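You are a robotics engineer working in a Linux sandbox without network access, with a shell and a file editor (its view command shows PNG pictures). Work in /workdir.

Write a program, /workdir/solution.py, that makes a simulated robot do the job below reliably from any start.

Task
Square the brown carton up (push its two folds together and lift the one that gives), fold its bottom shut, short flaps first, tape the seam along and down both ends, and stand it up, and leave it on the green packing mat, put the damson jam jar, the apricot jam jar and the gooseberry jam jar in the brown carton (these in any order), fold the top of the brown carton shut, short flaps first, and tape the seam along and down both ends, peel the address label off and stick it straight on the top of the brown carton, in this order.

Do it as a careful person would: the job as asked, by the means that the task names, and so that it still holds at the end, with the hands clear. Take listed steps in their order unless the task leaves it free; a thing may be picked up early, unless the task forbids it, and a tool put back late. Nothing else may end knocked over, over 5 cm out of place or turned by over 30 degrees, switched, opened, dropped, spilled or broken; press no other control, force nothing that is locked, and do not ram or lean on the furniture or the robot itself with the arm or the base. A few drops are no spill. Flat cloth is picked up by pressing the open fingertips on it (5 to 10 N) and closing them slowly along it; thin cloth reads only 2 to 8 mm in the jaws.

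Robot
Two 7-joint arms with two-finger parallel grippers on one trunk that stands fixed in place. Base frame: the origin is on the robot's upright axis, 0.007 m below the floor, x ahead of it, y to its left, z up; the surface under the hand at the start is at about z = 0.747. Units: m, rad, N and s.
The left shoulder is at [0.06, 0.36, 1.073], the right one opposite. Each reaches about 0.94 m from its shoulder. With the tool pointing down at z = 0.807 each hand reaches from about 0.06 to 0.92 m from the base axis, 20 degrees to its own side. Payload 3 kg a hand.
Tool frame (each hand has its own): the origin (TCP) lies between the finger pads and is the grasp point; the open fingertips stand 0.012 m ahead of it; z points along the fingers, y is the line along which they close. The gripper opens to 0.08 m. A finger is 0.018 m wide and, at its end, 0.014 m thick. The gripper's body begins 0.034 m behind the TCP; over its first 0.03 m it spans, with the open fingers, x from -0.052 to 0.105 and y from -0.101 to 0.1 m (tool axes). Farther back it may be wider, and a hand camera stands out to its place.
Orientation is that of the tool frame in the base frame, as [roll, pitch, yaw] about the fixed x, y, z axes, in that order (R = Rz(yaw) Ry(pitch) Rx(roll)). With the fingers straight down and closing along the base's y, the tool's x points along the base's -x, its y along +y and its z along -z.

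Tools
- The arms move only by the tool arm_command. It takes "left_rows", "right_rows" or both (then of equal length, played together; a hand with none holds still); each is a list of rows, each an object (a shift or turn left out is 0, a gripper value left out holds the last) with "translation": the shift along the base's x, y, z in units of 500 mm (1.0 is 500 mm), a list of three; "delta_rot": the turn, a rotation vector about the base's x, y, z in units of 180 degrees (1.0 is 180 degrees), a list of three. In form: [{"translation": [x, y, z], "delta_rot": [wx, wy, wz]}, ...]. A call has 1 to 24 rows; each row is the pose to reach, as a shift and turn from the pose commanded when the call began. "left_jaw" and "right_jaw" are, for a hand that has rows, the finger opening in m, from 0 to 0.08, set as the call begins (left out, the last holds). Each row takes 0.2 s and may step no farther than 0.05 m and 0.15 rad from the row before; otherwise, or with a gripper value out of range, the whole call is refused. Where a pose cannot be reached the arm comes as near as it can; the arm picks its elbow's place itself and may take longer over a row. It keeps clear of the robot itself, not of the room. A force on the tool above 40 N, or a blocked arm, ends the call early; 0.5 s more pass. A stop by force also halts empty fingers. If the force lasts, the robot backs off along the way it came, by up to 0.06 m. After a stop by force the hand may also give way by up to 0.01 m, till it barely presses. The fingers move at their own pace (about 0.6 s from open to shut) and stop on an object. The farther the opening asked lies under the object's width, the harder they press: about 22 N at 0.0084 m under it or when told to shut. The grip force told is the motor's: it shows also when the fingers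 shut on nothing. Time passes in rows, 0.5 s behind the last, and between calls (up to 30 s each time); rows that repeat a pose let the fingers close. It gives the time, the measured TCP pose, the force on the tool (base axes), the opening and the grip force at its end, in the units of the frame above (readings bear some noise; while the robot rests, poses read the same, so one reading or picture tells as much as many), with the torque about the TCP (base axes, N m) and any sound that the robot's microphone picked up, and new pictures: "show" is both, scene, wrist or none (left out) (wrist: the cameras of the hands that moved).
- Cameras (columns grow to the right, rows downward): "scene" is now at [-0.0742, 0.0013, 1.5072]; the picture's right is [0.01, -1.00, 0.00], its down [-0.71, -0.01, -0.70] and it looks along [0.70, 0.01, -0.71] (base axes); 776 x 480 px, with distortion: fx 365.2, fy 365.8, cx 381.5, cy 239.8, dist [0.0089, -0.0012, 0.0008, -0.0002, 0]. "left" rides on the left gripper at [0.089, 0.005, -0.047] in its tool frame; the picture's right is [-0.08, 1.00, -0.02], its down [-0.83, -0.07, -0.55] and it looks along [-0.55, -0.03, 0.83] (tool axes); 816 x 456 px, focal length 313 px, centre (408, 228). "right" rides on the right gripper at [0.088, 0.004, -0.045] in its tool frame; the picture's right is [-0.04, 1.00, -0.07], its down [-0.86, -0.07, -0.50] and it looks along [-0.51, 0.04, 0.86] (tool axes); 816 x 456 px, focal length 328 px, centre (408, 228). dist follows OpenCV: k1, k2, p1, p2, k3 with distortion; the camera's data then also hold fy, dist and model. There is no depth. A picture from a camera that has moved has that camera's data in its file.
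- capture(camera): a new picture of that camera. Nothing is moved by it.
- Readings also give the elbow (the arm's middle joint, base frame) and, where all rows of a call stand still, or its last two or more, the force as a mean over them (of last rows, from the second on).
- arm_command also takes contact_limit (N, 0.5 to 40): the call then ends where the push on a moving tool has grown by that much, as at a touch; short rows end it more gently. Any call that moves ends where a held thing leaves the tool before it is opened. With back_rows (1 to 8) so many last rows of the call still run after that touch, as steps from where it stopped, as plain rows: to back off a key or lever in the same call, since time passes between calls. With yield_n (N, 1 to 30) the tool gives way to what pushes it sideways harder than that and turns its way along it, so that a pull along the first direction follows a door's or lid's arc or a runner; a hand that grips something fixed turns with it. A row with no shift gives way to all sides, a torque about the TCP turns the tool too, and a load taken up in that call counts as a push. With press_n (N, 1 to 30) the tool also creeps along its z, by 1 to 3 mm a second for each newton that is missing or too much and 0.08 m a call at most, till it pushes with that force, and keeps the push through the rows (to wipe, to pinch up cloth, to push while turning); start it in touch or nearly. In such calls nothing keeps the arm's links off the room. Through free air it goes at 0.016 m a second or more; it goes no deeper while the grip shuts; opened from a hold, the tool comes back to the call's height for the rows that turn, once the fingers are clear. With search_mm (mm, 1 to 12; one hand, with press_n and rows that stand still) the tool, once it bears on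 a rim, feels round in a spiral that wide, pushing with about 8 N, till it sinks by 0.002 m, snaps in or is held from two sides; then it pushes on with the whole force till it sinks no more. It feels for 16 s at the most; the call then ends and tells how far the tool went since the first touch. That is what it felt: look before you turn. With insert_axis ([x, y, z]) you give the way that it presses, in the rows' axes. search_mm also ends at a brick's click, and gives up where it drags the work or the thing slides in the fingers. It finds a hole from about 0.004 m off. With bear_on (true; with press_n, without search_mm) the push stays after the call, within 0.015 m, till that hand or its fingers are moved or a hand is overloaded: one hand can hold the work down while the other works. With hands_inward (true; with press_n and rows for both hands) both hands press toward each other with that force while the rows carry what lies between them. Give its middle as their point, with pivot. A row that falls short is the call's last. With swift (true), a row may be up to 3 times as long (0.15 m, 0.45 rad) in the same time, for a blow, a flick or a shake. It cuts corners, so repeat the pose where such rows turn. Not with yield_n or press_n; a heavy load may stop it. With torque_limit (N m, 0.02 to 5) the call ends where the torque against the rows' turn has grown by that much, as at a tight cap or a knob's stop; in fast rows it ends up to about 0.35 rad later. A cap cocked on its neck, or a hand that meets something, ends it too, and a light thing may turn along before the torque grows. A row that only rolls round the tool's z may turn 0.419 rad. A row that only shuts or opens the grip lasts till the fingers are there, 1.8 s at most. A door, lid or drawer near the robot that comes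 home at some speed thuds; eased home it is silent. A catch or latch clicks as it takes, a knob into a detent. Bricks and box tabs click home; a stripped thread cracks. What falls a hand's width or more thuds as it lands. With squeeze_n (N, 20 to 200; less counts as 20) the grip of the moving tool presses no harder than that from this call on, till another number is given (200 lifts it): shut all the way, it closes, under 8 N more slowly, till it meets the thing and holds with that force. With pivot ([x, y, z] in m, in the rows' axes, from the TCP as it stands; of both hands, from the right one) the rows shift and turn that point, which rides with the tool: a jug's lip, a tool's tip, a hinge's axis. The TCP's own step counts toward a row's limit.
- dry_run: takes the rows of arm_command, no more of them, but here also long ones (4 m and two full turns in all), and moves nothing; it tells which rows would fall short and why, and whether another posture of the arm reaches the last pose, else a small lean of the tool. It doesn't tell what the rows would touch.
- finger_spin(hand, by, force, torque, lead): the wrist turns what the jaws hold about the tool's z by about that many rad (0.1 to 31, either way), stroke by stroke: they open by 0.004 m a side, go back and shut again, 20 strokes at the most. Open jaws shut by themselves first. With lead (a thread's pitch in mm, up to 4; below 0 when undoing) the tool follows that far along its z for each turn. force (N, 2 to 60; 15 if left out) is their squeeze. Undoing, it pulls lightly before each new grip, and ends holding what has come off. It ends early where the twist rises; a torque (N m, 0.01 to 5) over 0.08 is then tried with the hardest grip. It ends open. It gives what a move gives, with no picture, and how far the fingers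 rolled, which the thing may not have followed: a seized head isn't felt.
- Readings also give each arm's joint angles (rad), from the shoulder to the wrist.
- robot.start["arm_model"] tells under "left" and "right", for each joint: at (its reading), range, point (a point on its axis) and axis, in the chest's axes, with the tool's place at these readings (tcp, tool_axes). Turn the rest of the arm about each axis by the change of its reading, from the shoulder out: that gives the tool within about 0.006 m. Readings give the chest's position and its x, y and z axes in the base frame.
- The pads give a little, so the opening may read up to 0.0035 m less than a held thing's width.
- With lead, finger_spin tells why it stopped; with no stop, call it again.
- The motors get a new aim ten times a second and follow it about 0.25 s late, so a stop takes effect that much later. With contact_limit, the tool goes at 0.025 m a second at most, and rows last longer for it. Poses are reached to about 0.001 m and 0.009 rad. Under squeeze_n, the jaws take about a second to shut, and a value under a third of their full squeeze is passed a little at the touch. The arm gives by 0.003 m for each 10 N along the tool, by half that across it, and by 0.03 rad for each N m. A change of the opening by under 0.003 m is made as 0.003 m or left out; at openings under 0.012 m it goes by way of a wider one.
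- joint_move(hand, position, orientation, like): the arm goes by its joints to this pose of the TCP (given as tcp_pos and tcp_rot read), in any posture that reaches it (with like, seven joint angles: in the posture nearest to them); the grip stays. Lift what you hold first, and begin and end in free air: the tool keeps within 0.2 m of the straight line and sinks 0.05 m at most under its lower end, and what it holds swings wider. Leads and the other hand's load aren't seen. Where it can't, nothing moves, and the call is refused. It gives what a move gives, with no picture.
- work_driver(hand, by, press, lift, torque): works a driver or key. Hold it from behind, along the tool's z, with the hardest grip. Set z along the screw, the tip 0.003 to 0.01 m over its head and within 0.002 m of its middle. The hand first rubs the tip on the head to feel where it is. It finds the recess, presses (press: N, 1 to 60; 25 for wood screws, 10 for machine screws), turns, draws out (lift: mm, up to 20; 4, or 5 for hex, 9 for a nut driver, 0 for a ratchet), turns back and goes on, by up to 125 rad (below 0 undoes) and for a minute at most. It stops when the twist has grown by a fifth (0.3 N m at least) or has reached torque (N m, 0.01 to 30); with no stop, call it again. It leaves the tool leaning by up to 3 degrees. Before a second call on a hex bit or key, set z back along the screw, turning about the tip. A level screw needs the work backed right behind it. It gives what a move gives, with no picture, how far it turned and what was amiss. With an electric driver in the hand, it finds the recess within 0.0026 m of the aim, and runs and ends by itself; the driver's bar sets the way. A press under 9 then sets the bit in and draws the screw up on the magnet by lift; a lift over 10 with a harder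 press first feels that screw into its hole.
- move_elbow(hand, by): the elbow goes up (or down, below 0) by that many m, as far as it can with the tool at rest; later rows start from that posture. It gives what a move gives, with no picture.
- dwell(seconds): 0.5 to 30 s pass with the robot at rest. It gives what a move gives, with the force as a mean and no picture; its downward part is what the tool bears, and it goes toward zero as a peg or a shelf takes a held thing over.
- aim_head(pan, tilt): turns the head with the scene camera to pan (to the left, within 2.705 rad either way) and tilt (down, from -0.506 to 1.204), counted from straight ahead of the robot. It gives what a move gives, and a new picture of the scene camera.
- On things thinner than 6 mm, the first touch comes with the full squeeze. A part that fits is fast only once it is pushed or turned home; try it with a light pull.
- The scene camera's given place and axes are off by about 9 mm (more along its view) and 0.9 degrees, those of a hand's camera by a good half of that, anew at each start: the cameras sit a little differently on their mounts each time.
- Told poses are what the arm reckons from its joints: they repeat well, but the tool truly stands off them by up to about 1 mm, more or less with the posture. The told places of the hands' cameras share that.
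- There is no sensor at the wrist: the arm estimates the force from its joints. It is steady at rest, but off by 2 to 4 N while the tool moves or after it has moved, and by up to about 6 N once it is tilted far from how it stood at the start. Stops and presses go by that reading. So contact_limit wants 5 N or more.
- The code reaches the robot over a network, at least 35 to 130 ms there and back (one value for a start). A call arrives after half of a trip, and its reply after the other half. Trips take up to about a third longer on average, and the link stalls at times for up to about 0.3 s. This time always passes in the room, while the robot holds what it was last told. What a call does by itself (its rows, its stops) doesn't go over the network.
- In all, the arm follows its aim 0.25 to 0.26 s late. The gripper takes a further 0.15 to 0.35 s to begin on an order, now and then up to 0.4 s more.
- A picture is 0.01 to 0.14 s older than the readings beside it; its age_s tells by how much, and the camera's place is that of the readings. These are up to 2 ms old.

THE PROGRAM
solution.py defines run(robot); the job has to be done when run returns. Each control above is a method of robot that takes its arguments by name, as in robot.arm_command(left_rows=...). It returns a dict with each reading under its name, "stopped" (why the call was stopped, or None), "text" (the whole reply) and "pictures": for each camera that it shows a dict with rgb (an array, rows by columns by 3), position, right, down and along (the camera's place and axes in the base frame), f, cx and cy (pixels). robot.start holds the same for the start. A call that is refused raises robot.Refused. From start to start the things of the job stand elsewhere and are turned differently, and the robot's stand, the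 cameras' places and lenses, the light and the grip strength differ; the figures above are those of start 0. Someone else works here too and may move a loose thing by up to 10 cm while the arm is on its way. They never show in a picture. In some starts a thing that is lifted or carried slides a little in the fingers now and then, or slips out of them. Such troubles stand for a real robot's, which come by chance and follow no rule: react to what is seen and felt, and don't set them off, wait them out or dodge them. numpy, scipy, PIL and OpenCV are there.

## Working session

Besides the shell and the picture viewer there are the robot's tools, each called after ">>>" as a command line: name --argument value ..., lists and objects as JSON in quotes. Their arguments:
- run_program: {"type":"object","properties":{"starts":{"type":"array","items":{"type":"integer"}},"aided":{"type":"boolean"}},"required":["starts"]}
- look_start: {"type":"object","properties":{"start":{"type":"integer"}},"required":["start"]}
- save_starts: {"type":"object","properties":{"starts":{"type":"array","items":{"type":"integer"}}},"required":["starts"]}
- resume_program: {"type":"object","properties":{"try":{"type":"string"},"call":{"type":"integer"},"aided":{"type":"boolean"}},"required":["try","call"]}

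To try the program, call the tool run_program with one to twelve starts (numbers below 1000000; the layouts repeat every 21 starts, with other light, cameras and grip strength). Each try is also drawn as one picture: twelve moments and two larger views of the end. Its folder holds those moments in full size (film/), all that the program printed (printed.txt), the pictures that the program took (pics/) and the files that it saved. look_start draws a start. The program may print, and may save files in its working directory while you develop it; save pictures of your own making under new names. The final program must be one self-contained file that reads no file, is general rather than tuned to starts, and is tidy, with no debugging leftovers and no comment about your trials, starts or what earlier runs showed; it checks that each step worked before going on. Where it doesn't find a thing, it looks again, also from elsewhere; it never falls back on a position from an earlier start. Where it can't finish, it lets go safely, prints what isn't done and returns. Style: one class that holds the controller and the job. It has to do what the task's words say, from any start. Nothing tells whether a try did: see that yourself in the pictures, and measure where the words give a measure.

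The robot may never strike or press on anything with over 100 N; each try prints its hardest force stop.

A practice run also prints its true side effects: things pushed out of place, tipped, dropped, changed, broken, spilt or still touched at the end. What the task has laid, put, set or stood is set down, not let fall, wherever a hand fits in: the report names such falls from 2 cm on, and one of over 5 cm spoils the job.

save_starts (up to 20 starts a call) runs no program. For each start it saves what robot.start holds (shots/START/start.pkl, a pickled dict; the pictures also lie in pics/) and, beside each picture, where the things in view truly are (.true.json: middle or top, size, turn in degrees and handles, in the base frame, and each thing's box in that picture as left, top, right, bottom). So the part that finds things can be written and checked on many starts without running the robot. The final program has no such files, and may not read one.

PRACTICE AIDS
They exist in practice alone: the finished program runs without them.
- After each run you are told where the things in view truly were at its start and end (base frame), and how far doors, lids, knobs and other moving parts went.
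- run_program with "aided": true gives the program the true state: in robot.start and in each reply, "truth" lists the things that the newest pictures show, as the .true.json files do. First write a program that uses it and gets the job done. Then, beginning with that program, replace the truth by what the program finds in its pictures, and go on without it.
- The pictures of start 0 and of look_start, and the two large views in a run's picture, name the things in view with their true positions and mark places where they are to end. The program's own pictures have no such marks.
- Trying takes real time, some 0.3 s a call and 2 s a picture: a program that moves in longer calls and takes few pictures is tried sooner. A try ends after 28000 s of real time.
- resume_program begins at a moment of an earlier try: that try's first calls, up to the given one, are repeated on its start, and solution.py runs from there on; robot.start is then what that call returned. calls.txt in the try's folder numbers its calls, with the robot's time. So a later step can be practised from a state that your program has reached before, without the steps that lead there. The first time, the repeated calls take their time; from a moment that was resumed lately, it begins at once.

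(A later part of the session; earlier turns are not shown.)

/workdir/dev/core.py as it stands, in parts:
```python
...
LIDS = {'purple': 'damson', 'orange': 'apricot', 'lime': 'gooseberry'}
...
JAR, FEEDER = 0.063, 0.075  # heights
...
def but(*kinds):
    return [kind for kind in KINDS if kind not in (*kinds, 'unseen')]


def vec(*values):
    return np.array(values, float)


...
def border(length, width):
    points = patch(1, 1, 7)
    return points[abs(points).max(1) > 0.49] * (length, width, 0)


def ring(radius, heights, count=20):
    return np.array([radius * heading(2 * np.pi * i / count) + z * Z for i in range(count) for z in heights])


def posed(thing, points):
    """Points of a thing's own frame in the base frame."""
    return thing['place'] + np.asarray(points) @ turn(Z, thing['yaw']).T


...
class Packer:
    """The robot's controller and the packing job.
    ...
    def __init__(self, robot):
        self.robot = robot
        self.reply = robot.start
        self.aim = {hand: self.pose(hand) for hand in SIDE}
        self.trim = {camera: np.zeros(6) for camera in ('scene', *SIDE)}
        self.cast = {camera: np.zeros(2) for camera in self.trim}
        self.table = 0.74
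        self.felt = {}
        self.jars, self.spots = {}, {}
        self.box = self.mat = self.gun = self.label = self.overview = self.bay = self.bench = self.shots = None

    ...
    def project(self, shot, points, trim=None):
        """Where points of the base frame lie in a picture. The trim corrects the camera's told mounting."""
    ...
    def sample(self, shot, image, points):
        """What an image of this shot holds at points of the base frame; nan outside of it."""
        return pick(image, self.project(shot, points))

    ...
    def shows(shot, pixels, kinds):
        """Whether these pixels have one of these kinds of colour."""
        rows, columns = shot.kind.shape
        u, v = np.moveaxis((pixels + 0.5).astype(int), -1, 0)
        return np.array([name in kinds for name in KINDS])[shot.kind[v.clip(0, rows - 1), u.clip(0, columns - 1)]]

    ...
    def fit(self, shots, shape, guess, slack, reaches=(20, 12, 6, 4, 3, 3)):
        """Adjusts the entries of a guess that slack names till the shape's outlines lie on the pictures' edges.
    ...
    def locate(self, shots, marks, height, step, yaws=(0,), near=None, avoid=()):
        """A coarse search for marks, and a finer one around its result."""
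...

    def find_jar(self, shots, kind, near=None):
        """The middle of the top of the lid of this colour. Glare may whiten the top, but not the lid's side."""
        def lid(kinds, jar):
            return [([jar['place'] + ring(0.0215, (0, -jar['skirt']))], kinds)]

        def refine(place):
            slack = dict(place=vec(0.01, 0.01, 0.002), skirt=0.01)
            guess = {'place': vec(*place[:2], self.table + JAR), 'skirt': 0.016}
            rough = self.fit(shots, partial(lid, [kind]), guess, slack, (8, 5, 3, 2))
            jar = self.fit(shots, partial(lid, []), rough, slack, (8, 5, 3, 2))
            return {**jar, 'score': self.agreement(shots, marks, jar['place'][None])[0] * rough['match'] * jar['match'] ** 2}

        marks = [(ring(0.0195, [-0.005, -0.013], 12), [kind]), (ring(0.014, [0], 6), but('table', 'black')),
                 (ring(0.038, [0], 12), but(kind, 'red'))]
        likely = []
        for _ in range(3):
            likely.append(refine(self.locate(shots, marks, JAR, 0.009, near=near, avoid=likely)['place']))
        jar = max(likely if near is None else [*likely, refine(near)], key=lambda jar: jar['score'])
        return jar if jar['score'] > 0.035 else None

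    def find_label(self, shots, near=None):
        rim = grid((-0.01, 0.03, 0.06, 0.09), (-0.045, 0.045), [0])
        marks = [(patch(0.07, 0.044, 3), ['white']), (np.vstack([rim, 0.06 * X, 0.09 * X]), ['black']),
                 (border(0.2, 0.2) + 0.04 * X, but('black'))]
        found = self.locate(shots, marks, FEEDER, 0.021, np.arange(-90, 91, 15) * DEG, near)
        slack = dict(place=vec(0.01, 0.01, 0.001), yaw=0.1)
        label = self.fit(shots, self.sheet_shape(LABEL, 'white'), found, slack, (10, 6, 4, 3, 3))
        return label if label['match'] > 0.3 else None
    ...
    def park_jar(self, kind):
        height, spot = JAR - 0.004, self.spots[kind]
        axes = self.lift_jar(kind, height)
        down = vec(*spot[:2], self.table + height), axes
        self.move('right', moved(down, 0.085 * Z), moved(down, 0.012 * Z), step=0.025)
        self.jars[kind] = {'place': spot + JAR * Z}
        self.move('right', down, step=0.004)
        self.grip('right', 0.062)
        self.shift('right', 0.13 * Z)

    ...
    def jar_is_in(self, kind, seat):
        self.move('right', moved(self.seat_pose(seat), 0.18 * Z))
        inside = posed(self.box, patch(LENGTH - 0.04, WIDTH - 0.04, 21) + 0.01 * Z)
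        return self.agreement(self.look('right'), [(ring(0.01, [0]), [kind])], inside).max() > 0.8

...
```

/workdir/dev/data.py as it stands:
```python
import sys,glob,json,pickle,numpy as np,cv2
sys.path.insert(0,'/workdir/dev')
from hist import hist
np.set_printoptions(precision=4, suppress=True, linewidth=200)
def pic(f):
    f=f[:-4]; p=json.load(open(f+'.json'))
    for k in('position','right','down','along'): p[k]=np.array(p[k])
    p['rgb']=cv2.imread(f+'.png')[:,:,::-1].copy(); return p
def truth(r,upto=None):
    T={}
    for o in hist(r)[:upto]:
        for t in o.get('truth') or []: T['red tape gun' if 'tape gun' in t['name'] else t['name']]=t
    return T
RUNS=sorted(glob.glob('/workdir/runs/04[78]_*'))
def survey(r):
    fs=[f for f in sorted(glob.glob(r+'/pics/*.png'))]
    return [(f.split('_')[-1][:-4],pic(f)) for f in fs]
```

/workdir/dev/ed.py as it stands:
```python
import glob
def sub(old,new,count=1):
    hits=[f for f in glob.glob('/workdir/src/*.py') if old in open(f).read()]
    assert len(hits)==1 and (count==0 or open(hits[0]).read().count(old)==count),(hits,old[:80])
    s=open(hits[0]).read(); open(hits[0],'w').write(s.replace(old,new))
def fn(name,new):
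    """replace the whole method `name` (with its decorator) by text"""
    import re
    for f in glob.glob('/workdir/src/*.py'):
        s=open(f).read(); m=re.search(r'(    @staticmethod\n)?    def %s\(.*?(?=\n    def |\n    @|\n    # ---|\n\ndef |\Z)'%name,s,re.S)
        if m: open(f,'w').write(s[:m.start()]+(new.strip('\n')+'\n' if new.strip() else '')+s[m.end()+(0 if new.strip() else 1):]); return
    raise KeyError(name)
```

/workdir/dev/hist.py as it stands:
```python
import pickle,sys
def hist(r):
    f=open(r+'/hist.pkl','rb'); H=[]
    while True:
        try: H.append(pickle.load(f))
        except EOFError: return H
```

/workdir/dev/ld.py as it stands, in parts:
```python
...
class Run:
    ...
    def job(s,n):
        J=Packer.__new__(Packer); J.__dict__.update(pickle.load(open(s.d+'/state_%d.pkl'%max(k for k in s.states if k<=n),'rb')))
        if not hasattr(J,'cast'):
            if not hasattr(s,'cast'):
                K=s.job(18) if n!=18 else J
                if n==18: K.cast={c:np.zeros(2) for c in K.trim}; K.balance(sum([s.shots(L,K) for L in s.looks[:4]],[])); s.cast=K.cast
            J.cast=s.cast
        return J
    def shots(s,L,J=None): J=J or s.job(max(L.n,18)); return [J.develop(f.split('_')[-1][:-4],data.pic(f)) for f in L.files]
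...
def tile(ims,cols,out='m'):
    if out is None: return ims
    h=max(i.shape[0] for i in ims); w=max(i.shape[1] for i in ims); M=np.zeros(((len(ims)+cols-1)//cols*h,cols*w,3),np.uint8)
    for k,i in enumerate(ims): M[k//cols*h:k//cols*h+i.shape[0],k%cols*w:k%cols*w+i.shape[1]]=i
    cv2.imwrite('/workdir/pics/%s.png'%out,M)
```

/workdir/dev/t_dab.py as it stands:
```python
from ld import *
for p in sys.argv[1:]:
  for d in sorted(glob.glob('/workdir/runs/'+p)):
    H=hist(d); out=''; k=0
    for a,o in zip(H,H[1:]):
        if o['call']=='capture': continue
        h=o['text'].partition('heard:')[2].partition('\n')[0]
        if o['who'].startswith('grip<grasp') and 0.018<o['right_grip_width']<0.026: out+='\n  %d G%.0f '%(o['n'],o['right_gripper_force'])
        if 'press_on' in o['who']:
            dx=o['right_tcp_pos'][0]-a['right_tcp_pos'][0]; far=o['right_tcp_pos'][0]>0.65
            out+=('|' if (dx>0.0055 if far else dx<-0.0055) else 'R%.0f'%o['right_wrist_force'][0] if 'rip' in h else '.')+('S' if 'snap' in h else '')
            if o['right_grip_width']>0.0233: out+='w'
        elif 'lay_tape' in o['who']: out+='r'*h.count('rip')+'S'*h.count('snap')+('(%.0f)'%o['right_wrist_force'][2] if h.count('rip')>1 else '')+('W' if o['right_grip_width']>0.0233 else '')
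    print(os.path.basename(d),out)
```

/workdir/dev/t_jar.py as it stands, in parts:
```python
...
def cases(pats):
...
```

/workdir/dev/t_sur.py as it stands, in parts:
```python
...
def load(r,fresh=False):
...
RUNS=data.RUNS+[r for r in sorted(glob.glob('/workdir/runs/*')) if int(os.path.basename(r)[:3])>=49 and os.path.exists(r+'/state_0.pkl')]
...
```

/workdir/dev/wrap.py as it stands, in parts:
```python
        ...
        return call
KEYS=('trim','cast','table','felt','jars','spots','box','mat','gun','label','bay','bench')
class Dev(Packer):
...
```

View /workdir/pics/m.png

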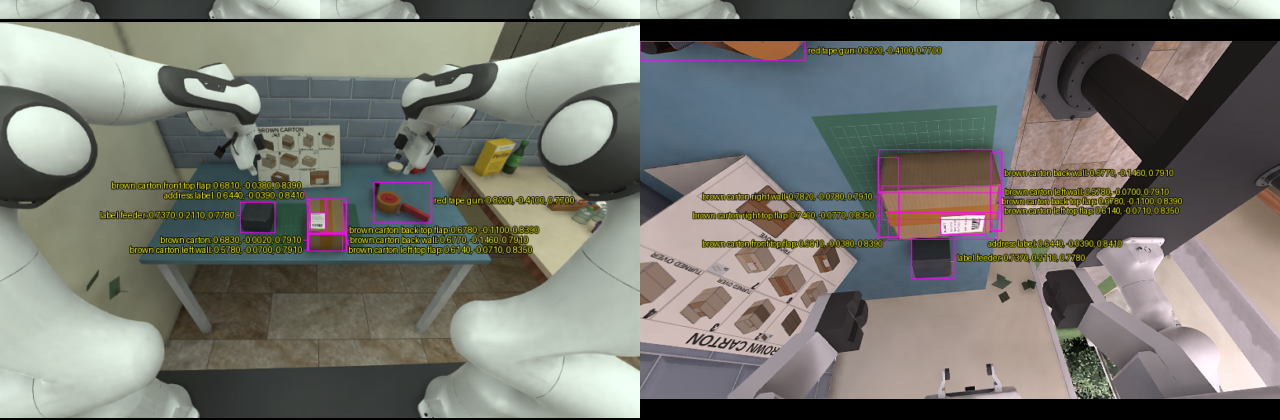

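```bash
cd /workdir/dev; export OMP_NUM_THREADS=1; cat t_j4.py; cat > _a.py <<'E'
from ld import *
R=Run('059_start72'); L=[L for L in R.looks if L.who=='home_in'][-1]; J=R.job(L.n); sh=R.shots(L,J); print(L.n,J.cast)
t=L.T['gooseberry jam jar']; p=vec(*t['centre'][:2],J.table+JAR)
ims=[]
pal=np.uint8([(60,100,150),(80,130,40),(200,140,70),(255,255,255),(0,0,255),(0,140,255),(160,0,120),(0,255,100),(0,0,0),(90,90,90)])
for s in sh:
    c=tuple(map(float,J.project(s,p))); k=1 if s.camera!='scene' else 5
    for im in(np.uint8(s.rgb[...,::-1]),pal[s.kind]): ims.append(cv2.resize(cv2.getRectSubPix(im,(300//k,300//k),c),(300,300),interpolation=0))
    print(s.camera,J.sample(s,s.hue,p+ring(0.0195,[-0.009],6)).round(2).tolist(),J.sample(s,s.hue,p+ring(0.01,[0],3)).round(2).tolist(), J.sample(s,s.hue,posed(J.mat,border(.25,.33))[::4]).round(2).tolist())
tile(ims,4)
E
python _a.py
```

```text
from t_jar import *
ims=[]
PAL=np.array([(90,130,180),(60,140,40),(150,120,70),(255,255,255),(0,0,255),(0,140,255),(200,0,160),(0,255,120),(0,0,0),(50,50,50)],np.uint8)
for R,L,J,sh,k,t,p in cases(sys.argv[1:]):
    fl=0 if L.who=='home_in' else 2*BOARD
    j=J.find_jar(sh,k,p,fl); c0=vec(*t['centre'])+0.031*Z
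    c=J.project(sh[0],c0); im=np.uint8(sh[0].rgb[...,::-1].clip(0,255)).copy(); km=PAL[sh[0].kind]
    for I in (im,km):
      if j:
        for z in(0,-j.get('skirt',0.013)): cv2.polylines(I,[np.int32(J.project(sh[0],j['place']+ring(0.0215,[z])))],True,(255,255,0),1)
    im=np.vstack([cv2.getRectSubPix(I,(190,190),tuple(map(float,c-(0,15)))) for I in (im,km)])
    cv2.putText(im,'%s %d'%(R.name.replace('start',''),L.n),(2,12),0,0.4,(0,0,255)); ims.append(im)
tile(ims,7)
395 {'scene': array([ 0.039, -0.04 ]), 'left': array([-0.042, -0.078]), 'right': array([-0.133, -0.031])}
right [[-0.33000001311302185, 0.3400000035762787], [-0.4000000059604645, 0.4099999964237213], [-0.5699999928474426, 0.4399999976158142], [-0.5799999833106995, 0.4300000071525574], [-0.3400000035762787, 0.3400000035762787], [-0.2800000011920929, 0.2800000011920929]] [[-0.3100000023841858, 0.3199999928474426], [-0.3499999940395355, 0.3499999940395355], [-0.30000001192092896, 0.30000001192092896]] [[nan, nan], [nan, nan], [nan, nan], [nan, nan], [nan, nan], [nan, nan]]
scene [[-0.30000001192092896, 0.10000000149011612], [-0.33000001311302185, -0.03999999910593033], [-0.4300000071525574, 0.41999998688697815], [-0.4399999976158142, 0.4000000059604645], [-0.28999999165534973, 0.27000001072883606], [-0.27000001072883606, 0.25]] [[-0.23999999463558197, 0.17000000178813934], [-0.3100000023841858, 0.27000001072883606], [-0.2800000011920929, 0.25999999046325684]] [[-0.4000000059604645, 0.1899999976158142], [0.20000000298023224, 0.30000001192092896], [-0.3700000047683716, 0.18000000715255737], [-0.3400000035762787, 0.20000000298023224], [-0.25, 0.23000000417232513], [0.20000000298023224, 0.2800000011920929]]
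```

View /workdir/pics/m.png

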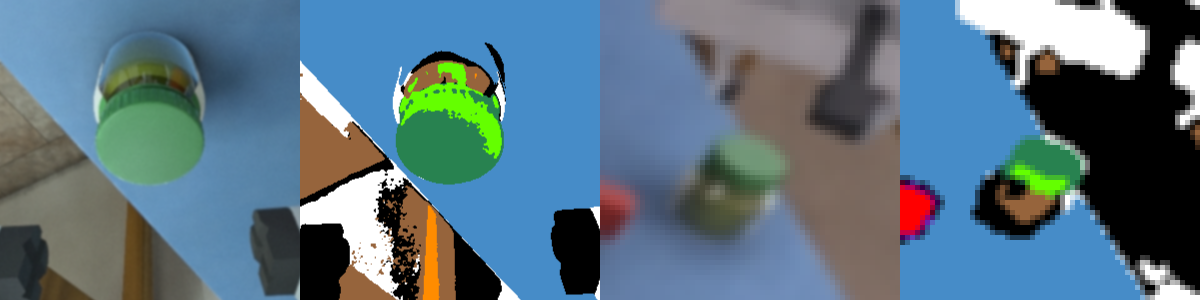

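```bash
cd /workdir/dev; export OMP_NUM_THREADS=1; cat t_sur.py t_jar.py; ls sur | wc -l
```

```text
"""offline survey test: t_sur.py [fresh] [what=jars,gun,label] ; calibration cached in sur/*.pkl"""
from ld import *
import warnings; warnings.simplefilter('ignore')
from multiprocessing import Pool
os.makedirs('sur',exist_ok=True)
def load(r,fresh=False):
    name=os.path.basename(r); J=Packer.__new__(Packer)
    J.trim={c:np.zeros(6) for c in('scene',*SIDE)}; J.cast={c:np.zeros(2) for c in J.trim}; J.table=0.74
    if name[:3] in('047','048'):
        P=[p for p in data.survey(r)]; P=P[-9:] if len(P)<=12 else P[3:12]; T=data.truth(r)
    else:
        R=Run(r); P=[(f.split('_')[-1][:-4],data.pic(f)) for L in R.looks[:4] for f in L.files]; T={}
        for L in R.looks[:4]: T.update(L.T)
    f='sur/%s.pkl'%name
    if os.path.exists(f) and not fresh:
        J.__dict__.update(pickle.load(open(f,'rb'))); sh=[J.develop(*p) for p in P]
    else:
        sh=[J.develop(*p) for p in P]; J.box=J.find_flat_carton(sh); J.balance(sh); J.mat=J.find_mat(sh)
        pickle.dump({k:getattr(J,k) for k in('trim','cast','table','box','mat')},open(f,'wb'))
    return J,sh,T
def one(r):
    J,sh,T=load(r,'fresh' in sys.argv); out=[os.path.basename(r)]
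    for k,n in LIDS.items():
        t=[t for a,t in T.items() if n in a]; j=J.find_jar(sh,k)
        out.append('%s NONE'%k if j is None else '%s %s %.2f %.2f (%.2f %.2f)'%(k[0],((j['place']-t[0]['centre'])[:2]*1000).round().astype(int) if t else j['place'],j['score'],j.get('m0',j['match']),*j.get('alt',(0,0))))
    g=J.find_gun(sh); t=([t for a,t in T.items() if 'gun' in a]+[dict(centre=0*Z,yaw=0)])[0]
    out.append('gun NONE' if g is None else 'gun %s %.0f %.2f %.2f'%(((posed(g,vec(-0.0366,-0.0098,0))-t['centre'])[:2]*1000).round().astype(int),g['yaw']/DEG-t['yaw'],g['score'],g['match']))
    out.append('box %.2f mat %.2f'%(J.box['match'],J.mat['match']))
    return ' | '.join(out)
RUNS=data.RUNS+[r for r in sorted(glob.glob('/workdir/runs/*')) if int(os.path.basename(r)[:3])>=49 and os.path.exists(r+'/state_0.pkl')]
if __name__=='__main__':
    cv2.setNumThreads(1)
    with Pool(2) as p:
        for o in p.imap(one,RUNS): print(o,flush=True)
from ld import *
import warnings; warnings.simplefilter('ignore')
def cases(pats):
  for r in pats:
    for d in sorted(glob.glob('/workdir/runs/'+r)):
        R=Run(d); done=set()
        for L in R.looks:
            if L.who not in('home_in','jar_is_in'): continue
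            p=vec(*L.reply['right_tcp_pos']); ts=[(np.linalg.norm(vec(*t['centre'])[:2]-p[:2]),k,t) for k,n in LIDS.items() for a,t in L.T.items() if n in a]
            if not ts or min(ts)[0]>0.04 or 'right' not in L.files[0]: continue
            _,k,t=min(ts); key=(k,L.who,tuple(np.round(t['centre'],2)))
            if key in done: continue
            done.add(key); J=R.job(L.n); yield R,L,J,R.shots(L,J),k,t,p
if __name__=='__main__':
    last=None
    for R,L,J,sh,k,t,p in cases([a for a in sys.argv[1:] if a!='hue']):
        fl=0 if L.who=='home_in' else 2*BOARD
        if R.name!=last: print('\n'+R.name,end=': '); last=R.name
        if 'hue' in sys.argv:
            c=vec(*t['centre'])+0.031*Z; print(k,*[np.nanmedian(J.sample(sh[0],sh[0].hue,c+ring(r,[0])),0).round(2) for r in((0.012,0.036) if fl else (0.012,))],end=' | '); continue
        j=J.find_jar(sh,k,p,fl)
        e=lambda p:((p-t['centre'])*1000).round()[:2].astype(int)
        print(k[0]+('IN' if fl else ''),None if j is None else '%s>%s %.2f %.2f>%.2f (%.2f %.2f)'%(e(j.get('p0',j['place'])),e(j['place']),j['score'],j.get('m0',0),j['match'],*j.get('alt',(0,0))),end=' | ')
32
```

```bash
cd /workdir/dev; export OMP_NUM_THREADS=1; cat > _a.py <<'E'
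from t_sur import *
def st(r):
    J,sh,T=load(r); o=[]
    def med(pts):
        h=np.vstack([J.sample(s,s.hue,pts) for s in sh]); return np.nanmedian(h,0)
    for k,n in LIDS.items():
        t=[t for a,t in T.items() if n in a]
        o+=list(med(vec(*t[0]['centre'][:2],J.table+JAR)+ring(0.01,[0],6))) if t else [np.nan]*2
    pts=posed(J.mat,border(.27,.35)); h=np.vstack([J.sample(s,s.hue,pts)[J.shows(s,J.project(s,pts),['mat','lime','table'])] for s in sh]); o+=list(np.nanmedian(h,0))
    o+=list(med(posed(J.mat,border(.35,.45))))
    return o
Packer.mat=None
with Pool(2) as p: A=np.array(p.map(st,RUNS))
print('purple orange lime mat table')
for q in(0,10,50,90,100): print(q,np.nanpercentile(A,q,axis=0).round(2))
for r,a in list(zip(RUNS,A))[-8:]: print(r[-7:],a.round(2))
E
python _a.py
```

```text
purple orange lime mat table
0 [ 0.2  -0.63  0.39  0.33 -0.61  0.38 -0.72  0.07 -0.37 -0.34]
10 [ 0.27 -0.57  0.44  0.52 -0.55  0.44 -0.62  0.12 -0.27 -0.23]
50 [ 0.32 -0.48  0.49  0.72 -0.49  0.52 -0.47  0.21 -0.2  -0.17]
90 [ 0.36 -0.38  0.58  0.87 -0.41  0.58 -0.41  0.32 -0.13 -0.05]
100 [ 0.4  -0.32  0.6   1.01 -0.36  0.67 -0.36  0.37 -0.1  -0.03]
start64 [ 0.32 -0.41  0.47  0.68 -0.39  0.38 -0.46  0.15 -0.13 -0.23]
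start65 [ 0.35 -0.59  0.54  0.74 -0.47  0.44 -0.36  0.17 -0.19 -0.19]
start66 [ 0.36 -0.49  0.44  0.65 -0.46  0.46 -0.59  0.29 -0.19 -0.17]
start67 [ 0.31 -0.55  0.6   0.73 -0.57  0.64 -0.51  0.17 -0.31 -0.18]
start69 [ 0.33 -0.43  0.49  0.67 -0.42  0.43 -0.42  0.17 -0.21 -0.09]
start70 [ 0.3  -0.46  0.49  0.55 -0.45  0.44 -0.42  0.11 -0.21 -0.34]
start72 [ 0.36 -0.47  0.48  0.75 -0.45  0.45 -0.37  0.19 -0.24 -0.21]
start73 [ 0.28 -0.42  0.46  0.71 -0.47  0.52 -0.49  0.31 -0.19 -0.18]
```

```bash
cd /workdir/dev; export OMP_NUM_THREADS=1; cat > _e.py <<'E'
from ed import *
fn('find_jar','''
    def find_jar(self, shots, kind, near=None):
        """The middle of the top of the lid of this colour. Glare may whiten the top, and make its side look pale."""
        def lid(kinds, jar):
            return [([jar['place'] + ring(0.0215, (0, -jar['skirt']))], kinds)]

        def marks(kinds):
            return [(ring(0.0195, [-0.005, -0.013], 12), kinds), (ring(0.014, [0], 6), but('table', 'black')),
                    (ring(0.038, [0], 12), but(*kinds, 'red'))]

        def refine(place, kinds):
            slack = dict(place=vec(0.01, 0.01, 0.002), skirt=0.01)
            guess = {'place': vec(*place[:2], self.table + JAR), 'skirt': 0.016}
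            rough = self.fit(shots, partial(lid, kinds), guess, slack, (8, 5, 3, 2))
            jar = self.fit(shots, partial(lid, []), rough, slack, (8, 5, 3, 2))
            agreement = self.agreement(shots, marks(kinds), jar['place'][None])[0]
            return {**jar, 'score': agreement * rough['match'] * jar['match'] ** 2}

        jars = []
        for kinds in [[kind]] + [[kind, 'mat']] * (kind == 'lime'):
            likely = []
            for _ in range(3):
                likely.append(refine(self.locate(shots, marks(kinds), JAR, 0.009, near=near, avoid=likely)['place'], kinds))
            jars += likely if near is None else [*likely, refine(near, kinds)]
        jar = max(jars, key=lambda jar: jar['score'])
        return jar if jar['score'] > 0.035 else None
''')
sub("""[(ring(0.01, [0]), [kind])], inside).max() > 0.8""","""[(ring(0.01, [0]), [kind] + ['mat'] * (kind == 'lime'))], inside).max() > 0.8""")
E
python _e.py; sed -i "s/j=J.find_jar(sh,k,p,fl)/j=None if fl else J.find_jar(sh,k,p)\n        if fl: print(k[0]+'IN %.2f'%J.agreement(sh, [(ring(0.01, [0]), [k] + ['mat'] * (k == 'lime'))], posed(J.box, patch(LENGTH - 0.04, WIDTH - 0.04, 21) + 0.01 * Z)).max(),'(l %.2f)'%J.agreement(sh, [(ring(0.01, [0]), ['lime','mat'])], posed(J.box, patch(LENGTH - 0.04, WIDTH - 0.04, 21) + 0.01 * Z)).max() if k!='lime' else '',end='| '); continue/; s/'%s>%s %.2f %.2f>%.2f (%.2f %.2f)'%(.*)),end=' | ')/'%s %.2f'%(e(j['place']),j['score']),end=' | ')/" t_jar.py; sed -i "s/'%s %s %.2f %.2f (%.2f %.2f)'%(k\[0\],\(.*\)j\['score'\],j.get.*/'%s %s %.2f'%(k[0],\1j['score']))/; s/J.table=0.74/J.table=0.74; J.mat=None/" t_sur.py; python t_jar.py '059*' '05[578]*'; echo; python t_sur.py
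```

```text
059_start64: p [2 1] 0.46 | o [2 0] 0.46 | l [-93  69] 0.04 | p [0 1] 0.11 | pIN 0.91 (l 0.00)| o [-1  1] 0.08 | oIN 0.91 (l 0.00)| l [ 2 -1] 0.12 | lIN 0.91 | 
059_start65: p [-2  0] 0.47 | o [-3  1] 0.43 | l [1 0] 0.41 | 
059_start66: p [-3  0] 0.46 | o [-1  0] 0.36 | l [-1  1] 0.27 | p [-2  1] 0.33 | pIN 0.91 (l 0.05)| o [-3  1] 0.11 | oIN 0.91 (l 0.00)| l [-1  0] 0.21 | lIN 0.91 | 
059_start67: p [-1 -1] 0.39 | l [-1 -1] 0.41 | o [2 0] 0.37 | p [ 1 -1] 0.06 | pIN 0.91 (l 0.18)| o [ 0 -1] 0.05 | oIN 0.91 (l 0.18)| l [-1  0] 0.25 | lIN 0.91 | 
059_start69: p [-1  0] 0.48 | o [-1  0] 0.52 | l [1 0] 0.14 | p [0 1] 0.23 | pIN 0.91 (l 0.32)| o [-1  1] 0.15 | oIN 0.91 (l 0.14)| l [-1  1] 0.43 | lIN 0.91 | 
059_start70: p [-3 -2] 0.51 | o [-3 -1] 0.46 | l [ 0 -1] 0.14 | p [-3  1] 0.41 | pIN 0.91 (l 0.00)| o [-3  0] 0.14 | oIN 0.91 (l 0.00)| l [-3  1] 0.29 | lIN 0.91 | 
059_start72: p [-2  1] 0.48 | o [-3  0] 0.51 | l [-2  0] 0.32 | p [-2  1] 0.34 | pIN 0.91 (l 0.00)| o [-2  1] 0.18 | oIN 0.91 (l 0.00)| l [-1  1] 0.33 | 
059_start73: o [ 2 -1] 0.38 | p [ 0 -1] 0.61 | l [ 2 -1] 0.47 | p [ 1 -1] 0.18 | pIN 0.91 (l 0.00)| o [ 1 -1] 0.08 | oIN 0.91 (l 0.00)| l [ 1 -2] 0.17 | lIN 0.91 | 
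057_start5: p [-1  1] 0.12 | pIN 0.91 (l 0.14)| o [-1  1] 0.07 | oIN 0.91 (l 0.18)| l [-1  0] 0.18 | lIN 0.91 | 
047_start42 | p [0 0] 0.49 | o [-1  1] 0.24 | l [-1  0] 0.48 | gun [-1  0] 0 0.52 0.67 | box 0.89 mat 0.61
047_start43 | p [ 0 -1] 0.46 | o [ 0 -1] 0.52 | l [ 0 -1] 0.22 | gun [-1 -2] -1 0.91 0.70 | box 0.86 mat 0.46
047_start44 | p [0 0] 0.51 | o [0 0] 0.45 | l [-2  0] 0.44 | gun [ 0 -1] 0 0.43 0.73 | box 0.70 mat 0.65
047_start45 | p [-1  0] 0.43 | o [ 0 -1] 0.37 | l [ 1 -1] 0.42 | gun [ 1 -1] 0 0.41 0.67 | box 0.83 mat 0.66
047_start46 | p [1 0] 0.35 | o [0 1] 0.26 | l [0 0] 0.39 | gun [0 1] 0 0.35 0.63 | box 0.87 mat 0.81
047_start47 | p [-1  0] 0.30 | o [-1 -1] 0.38 | l [0 0] 0.42 | gun [0 0] -1 0.63 0.70 | box 0.89 mat 0.63
047_start48 | p [ 1 -1] 0.44 | o [0 0] 0.45 | l [ 1 -1] 0.29 | gun [-1  0] 0 0.47 0.68 | box 0.88 mat 0.55
047_start49 | p [-1  0] 0.43 | o [0 0] 0.37 | l [0 1] 0.21 | gun [ 887 -352] 57 0.29 0.49 | box 0.79 mat 0.61
047_start50 | p [-3  1] 0.27 | o [-2  0] 0.35 | l [-1 -1] 0.32 | gun [-2  0] -0 0.53 0.68 | box 0.90 mat 0.53
047_start51 | p [0 0] 0.53 | o [-1 -1] 0.46 | l [ 0 -1] 0.42 | gun [-1 -1] -0 0.48 0.65 | box 0.80 mat 0.64
047_start52 | p [-1  0] 0.54 | o [ 0 -1] 0.39 | l [ 0 -1] 0.38 | gun [-1 -1] 0 0.66 0.82 | box 0.83 mat 0.60
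048_start53 | p [0 1] 0.31 | o [0 0] 0.45 | l [-1  1] 0.46 | gun [0 1] -1 0.50 0.67 | box 0.88 mat 0.56
048_start54 | p [ 0 -1] 0.41 | o [-1  0] 0.26 | l [-2  0] 0.27 | gun [ 814 -527] 0 0.48 0.68 | box 0.70 mat 0.67
048_start55 | p [ 0 -1] 0.28 | o [ 0 -1] 0.47 | l [-1 -1] 0.37 | gun [ 851 -417] 62 0.57 0.72 | box 0.79 mat 0.51
048_start56 | p [0 0] 0.51 | o [1 1] 0.24 | l [0 0] 0.23 | gun [-1  0] -1 0.42 0.64 | box 0.76 mat 0.57
048_start57 | p [0 0] 0.45 | o [0 0] 0.37 | l [-1 -1] 0.35 | gun [0 0] -0 0.50 0.67 | box 0.84 mat 0.48
048_start58 | p [0 0] 0.52 | o [ 0 -1] 0.34 | l [0 1] 0.27 | gun [1 0] 0 0.43 0.73 | box 0.85 mat 0.80
048_start59 | p [0 1] 0.41 | o [1 1] 0.34 | l [1 0] 0.17 | gun [ 851 -494] -62 0.75 0.69 | box 0.87 mat 0.74
048_start60 | p [ 1 -1] 0.35 | o [1 0] 0.45 | l [1 1] 0.30 | gun [ 1 -1] 1 0.72 0.78 | box 0.85 mat 0.74
048_start61 | p [-1  0] 0.35 | o [-1  0] 0.39 | l [-1  0] 0.24 | gun [0 0] -0 0.39 0.66 | box 0.92 mat 0.88
048_start62 | p [ 0 -1] 0.37 | o [1 0] 0.38 | l [1 0] 0.37 | gun [ 1 -1] -0 0.45 0.68 | box 0.84 mat 0.61
049_start0 | p [0 0] 0.33 | o [-1  1] 0.31 | l [-1 -1] 0.56 | gun [-1 -1] 0 0.75 0.77 | box 0.88 mat 0.60
049_start20 | p [-1 -1] 0.40 | o [1 0] 0.52 | l [0 0] 0.37 | gun [ 0 -1] -0 0.89 0.70 | box 0.88 mat 0.67
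049_start8 | p [-2  0] 0.39 | o [-1 -1] 0.41 | l [0 0] 0.29 | gun [-1  1] -0 0.25 0.69 | box 0.89 mat 0.60
050_start0 | p [0 0] 0.33 | o [-1  1] 0.31 | l [-1 -1] 0.53 | gun [-1 -1] 0 0.71 0.77 | box 0.89 mat 0.60
050_start14 | p [1 0] 0.44 | o [2 1] 0.12 | l [1 0] 0.29 | gun [ 859 -360] 3 0.42 0.65 | box 0.66 mat 0.57
050_start20 | p [-1 -1] 0.42 | o [1 0] 0.56 | l [0 0] 0.36 | gun [ 0 -1] -0 0.89 0.71 | box 0.88 mat 0.66
050_start8 | p [-2  0] 0.46 | o [-1  0] 0.41 | l [ 0 -1] 0.32 | gun [-1  0] 0 0.28 0.69 | box 0.89 mat 0.59
052_start0 | p [0 0] 0.32 | o [-1  1] 0.32 | l [-1 -1] 0.55 | gun [-1 -1] 0 0.75 0.77 | box 0.89 mat 0.60
052_start14 | p [1 0] 0.44 | o [2 1] 0.17 | l [1 0] 0.30 | gun [ 859 -360] 3 0.42 0.66 | box 0.66 mat 0.57
052_start20 | p [-1  0] 0.42 | o [1 0] 0.53 | l [0 0] 0.36 | gun [ 0 -1] -0 0.89 0.71 | box 0.87 mat 0.67
052_start5 | p [-1  0] 0.43 | o [-1  0] 0.27 | l [0 0] 0.22 | gun [-1  0] -1 0.37 0.61 | box 0.87 mat 0.62
059_start64 | p [0 0] 0.44 | o [ 0 -1] 0.37 | l [0 0] 0.17 | gun [0 0] -0 0.40 0.64 | box 0.87 mat 0.50
059_start65 | p [0 0] 0.45 | o [0 0] 0.44 | l [-2  0] 0.56 | gun [-1  0] 0 0.56 0.74 | box 0.88 mat 0.65
059_start66 | p [-2  0] 0.35 | o [-1  0] 0.42 | l [0 0] 0.33 | gun [-1  1] -0 0.75 0.70 | box 0.85 mat 0.65
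059_start67 | p [0 0] 0.53 | o [0 1] 0.24 | l [0 0] 0.40 | gun [1 0] 0 0.40 0.64 | box 0.88 mat 0.81
059_start69 | p [ 0 -1] 0.40 | o [ 0 -2] 0.47 | l [ 0 -2] 0.34 | gun [ 0 -2] 1 0.55 0.76 | box 0.86 mat 0.51
059_start70 | p [-1 -1] 0.47 | o [-1 -1] 0.40 | l [ 0 -1] 0.38 | gun [ 0 -1] 0 0.39 0.68 | box 0.86 mat 0.60
059_start72 | p [-1  1] 0.36 | o [-1  0] 0.34 | l [ 0 -1] 0.45 | gun [-1  0] -0 0.64 0.66 | box 0.79 mat 0.64
059_start73 | p [-1 -2] 0.48 | o [ 0 -2] 0.52 | l [ 1 -2] 0.33 | gun [ 1 -2] 0 0.45 0.77 | box 0.83 mat 0.60
```

```bash
cd /workdir/dev; export OMP_NUM_THREADS=1; cat > t_j4.py <<'E'
from t_jar import *
ims=[]
PAL=np.array([(90,130,180),(60,140,40),(150,120,70),(255,255,255),(0,0,255),(0,140,255),(200,0,160),(0,255,120),(0,0,0),(50,50,50)],np.uint8)
for R,L,J,sh,k,t,p in cases(sys.argv[2:]):
    if L.who!='home_in': continue
    j=J.find_jar(sh,k,p); c0=vec(*t['centre'])+0.031*Z
    if j and j['score']>float(sys.argv[1]): continue
    col=[]
    for s,z in zip(sh,(1,5)):
        c=J.project(s,c0); im=np.uint8(s.rgb[...,::-1].clip(0,255)).copy(); km=PAL[s.kind]
        for I in (im,km):
            if j and z==1:
                for dz in(0,-j['skirt']): cv2.polylines(I,[np.int32(J.project(s,j['place']+ring(0.0215,[dz])))],True,(255,255,0),1)
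            col.append(cv2.resize(cv2.getRectSubPix(I,(190//z,190//z),tuple(map(float,c-(0,15/z)))),(190,190),interpolation=0))
    im=np.vstack(col); cv2.putText(im,'%s %d %.2f m%.2f'%(R.name.replace('start',''),L.n,j['score'] if j else 0,j['match'] if j else 0),(2,12),0,0.4,(0,0,255)); ims.append(im)
tile(ims,8)
E
python t_j4.py 0.115 '059*'
```

```text
(no output)
```

View /workdir/pics/m.png

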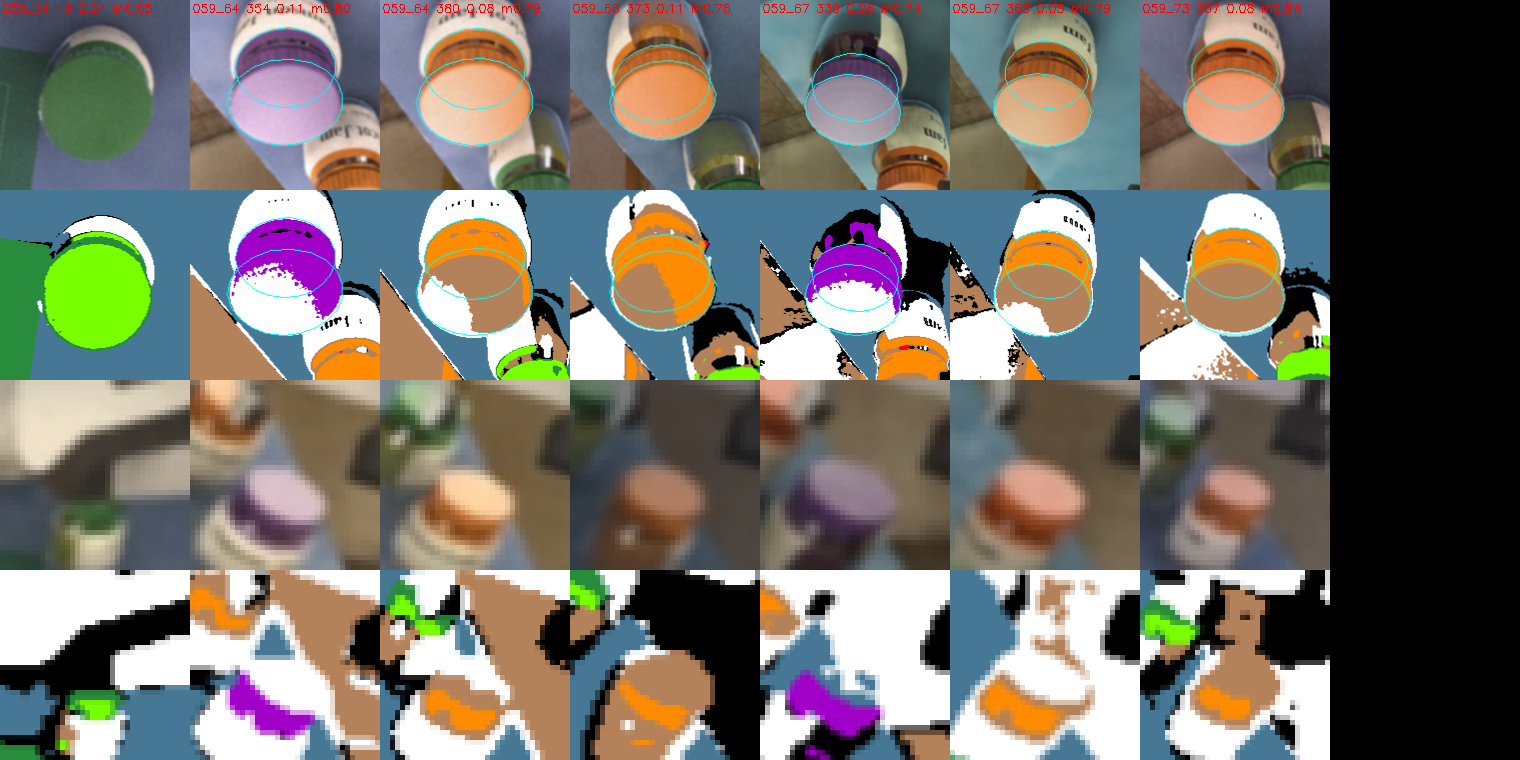

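```bash
cd /workdir/dev; export OMP_NUM_THREADS=1; cat > _a.py <<'E'
from t_jar import *
R,L,J,sh,k,t,p=[c for c in cases(['059_start64'])][2]
print(t['centre'],p,J.jars[k]['place'])
f=J.fit; l=J.locate
def fit(*a):
    o=f(*a); print('  fit',((o['place']-t['centre'])*1000).round(),'%.3f %.2f'%(o['skirt'],o['match'])); return o
def loc(*a,**k):
    o=l(*a,**k); print('loc',((o['place']-t['centre'])*1000).round(),'%.2f'%o['score']); return o
J.fit=fit; J.locate=loc; print(J.find_jar(sh,k,J.jars[k]['place']))
E
python _a.py; grep homed ../runs/059_start64/log.txt | head -3
```

```text
[0.887, -0.251, 0.78] [ 0.867 -0.254  0.854] [ 0.887 -0.252  0.809]
loc [-4. -2. 32.] 0.24
  fit [-2. -1. 32.] 0.010 0.36
  fit [ 1. -1. 29.] 0.018 0.71
loc [-40.   4.  32.] 0.06
  fit [-38.   4.  32.] 0.015 0.05
  fit [-45.   2.  33.] 0.022 0.32
loc [-91.  40.  32.] 0.01
  fit [-91.  40.  32.] 0.016 0.00
  fit [-91.  39.  32.] 0.014 0.50
  fit [ 2. -0. 31.] 0.015 0.41
  fit [ 1. -1. 29.] 0.020 0.72
loc [-94.  70.  32.] 0.49
  fit [-93.  69.  32.] 0.016 0.22
  fit [-94.  67.  32.] 0.010 0.65
loc [-91. 121.  32.] 0.37
  fit [-88. 122.  32.] 0.016 0.13
  fit [-89. 122.  32.] 0.017 0.38
loc [ 5. 94. 32.] 0.26
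  fit [ 4. 95. 32.] 0.016 0.03
  fit [ 4. 94. 32.] 0.014 0.27
  fit [ 2. -0. 30.] 0.014 0.55
  fit [ 1. -1. 29.] 0.020 0.72
{'place': array([ 0.888, -0.252,  0.809]), 'skirt': np.float64(0.019559626444725253), 'match': np.float64(0.723404255319149), 'score': np.float64(0.07939653815517944)}
   homed damson jar [ 0.659 -0.216  0.808] 0.0 0.85 [([0.657, -0.217, 0.78], -118.0)]
   homed apricot jar [ 0.742 -0.243  0.808] 0.0 0.94 [([0.74, -0.243, 0.78], -144.0)]
   homed gooseberry jar [ 0.888 -0.252  0.809] 0.0 0.72 [([0.887, -0.251, 0.78], 4.0)]
```

```bash
cd /workdir/dev; export OMP_NUM_THREADS=1; cat > _e.py <<'E'
from ed import *
fn('find_jar','''
    def lid_colours(self, kind):
        """In glare the green lid looks like the mat, which does no harm once the jar has been taken away from it."""
        return [kind, 'mat'] if kind == 'lime' and kind in self.parked else [kind]

    def find_jar(self, shots, kind, near=None):
        """The middle of the top of the lid of this colour. Glare may whiten the top, but not the lid's side."""
        def lid(colours, jar):
            return [([jar['place'] + ring(0.0215, (0, -jar['skirt']))], colours)]

        def refine(place, trust=1):
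            slack = dict(place=vec(0.01, 0.01, 0.002), skirt=0.01)
            guess = {'place': vec(*place[:2], self.table + JAR), 'skirt': 0.016}
            rough = self.fit(shots, partial(lid, kinds), guess, slack, (8, 5, 3, 2))
            jar = self.fit(shots, partial(lid, []), rough, slack, (8, 5, 3, 2))
            agreement = self.agreement(shots, marks, jar['place'][None])[0]
            return {**jar, 'score': trust * agreement * rough['match'] * jar['match'] ** 2}

        kinds = self.lid_colours(kind)
        marks = [(ring(0.0195, [-0.005, -0.013], 12), kinds), (ring(0.014, [0], 6), but('table', 'black')),
                 (ring(0.038, [0], 12), but(*kinds, 'red'))]
        likely = []
        for _ in range(4):
            likely.append(refine(self.locate(shots, marks, JAR, 0.009, near=near, avoid=likely)['place']))
        jar = max(likely if near is None else [*likely, refine(near)], key=lambda jar: jar['score'])
        is_expected = near is not None and np.linalg.norm(jar['place'] - near) < 0.012
        return jar if jar['score'] > (0.015 if is_expected else 0.035) else None
''')
sub("def refine(place, trust=1):","def refine(place):"); sub("""            agreement = self.agreement(shots, marks, jar['place'][None])[0]
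            return {**jar, 'score': trust * agreement * rough['match'] * jar['match'] ** 2}""","""            agreement = self.agreement(shots, marks, jar['place'][None])[0]
            return {**jar, 'score': agreement * rough['match'] * jar['match'] ** 2}""")
sub("[kind] + ['mat'] * (kind == 'lime'))], inside)","self.lid_colours(kind))], inside)")
sub("self.jars, self.spots = {}, {}","self.jars, self.spots, self.parked = {}, {}, set()")
sub("""        self.jars[kind] = {'place': spot + JAR * Z}
""","""        self.jars[kind] = {'place': spot + JAR * Z}
        self.parked.add(kind)
""")
E
python _e.py; sed -i "s/'jars','spots',/'jars','spots','parked',/" wrap.py; echo "Packer.parked=set()" >> ld.py; sed -i "s/done.add(key); J=R.job(L.n);/done.add(key); J=R.job(L.n); J.parked=set(LIDS) if L.n>150 else set();/" t_jar.py; python t_jar.py '059_start7*' 059_start64; echo; python t_dab.py '059*'
```

```text
059_start70: p [-3 -2] 0.51 | o [-3 -1] 0.46 | l None | p [-3  1] 0.41 | pIN 0.91 (l 0.00)| o [-3  0] 0.14 | oIN 0.91 (l 0.00)| l [-3  1] 0.29 | lIN 0.91 | 
059_start72: p [-2  1] 0.48 | o [-3  0] 0.51 | l [-2  0] 0.30 | p [-2  1] 0.34 | pIN 0.91 (l 0.00)| o [-2  1] 0.18 | oIN 0.91 (l 0.00)| l [-1  1] 0.33 | 
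059_start73: o [ 2 -1] 0.38 | p [ 0 -1] 0.61 | l [ 2 -1] 0.40 | p [ 1 -1] 0.18 | pIN 0.91 (l 0.00)| o [ 1 -1] 0.08 | oIN 0.91 (l 0.00)| l [ 1 -2] 0.17 | lIN 0.91 | 
059_start64: p [2 1] 0.46 | o [2 0] 0.46 | l None | p [0 1] 0.11 | pIN 0.91 (l 0.00)| o [-1  1] 0.08 | oIN 0.91 (l 0.00)| l [ 2 -1] 0.12 | lIN 0.91 | 
059_start64 
  194 G42 |..R6|...R7....R5|rrrr(2)rrr(4)r.R-1|.R-3|..R-6|S
  505 G42 |..R6|...R7|...R7|rrrr(3)rrr(3)r..R-4|..R-2|...R-5|S
059_start65 
059_start66 
  197 G23 |..R4|...R3|...R4|rrrr(4)rrrr(3)r.R-2|..R-7|..R-6|S
  481 G23 |......|.......|.......|.......w|w.w.w.w.w.w.w.w|w.w.w.w.w.w.wR-4w|wSWW
  575 G22 |..R4|...R4|...R4|rrrr(3)rrrrr(6)r.R-6|.R-7|.R-5|S
059_start67 
  194 G39 |..R3....R1|...R2|rrrr(0)rrr(3)r..R-8|..R-5|..R-6|S
  472 G38 |..R4|...R3|...R5|rrrr(-1)rrr(0)r..R-6|..R-6|.R-2|S
059_start69 
  209 G26 |..R5|....R7|....R6|rrrr(4)rrrrr(4)r.R-4|.R-4|.R-3|S
  462 G26 |..R6|...R5|...R5|rrrr(6)rrrrr(6)r.R-5|.R-5|.R-3|S
059_start70 
  246 G35 |..R5|...R4|.R-1.rrrr(-3)rrrr(2)r..R-4|..R-6|..R-5|S
  512 G35 |..R3|...R3|...R4|rrrr(4)rrrr(6)r.R-5|.R-5|.R-4|S
059_start72 
  196 G34 |..R5|....R5|....R5|rrrr(3)rrrr(7)r.R-7|..R-9|..R-8|S
059_start73 
  196 G44 |..R6|...R5|...R4|rrrr(4)rrr(2)r..R-6|..R-8|..R-9|S
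  475 G44 |..R4|.......|..R1.rrrr(2)rrrrr(6)r.R-5|.R-4|.R-5|S
  550 G44 |..R2|...R3|..R2.rrrr(3)rrrrr(4)r..R-10|..R-13|.R-5|S
```

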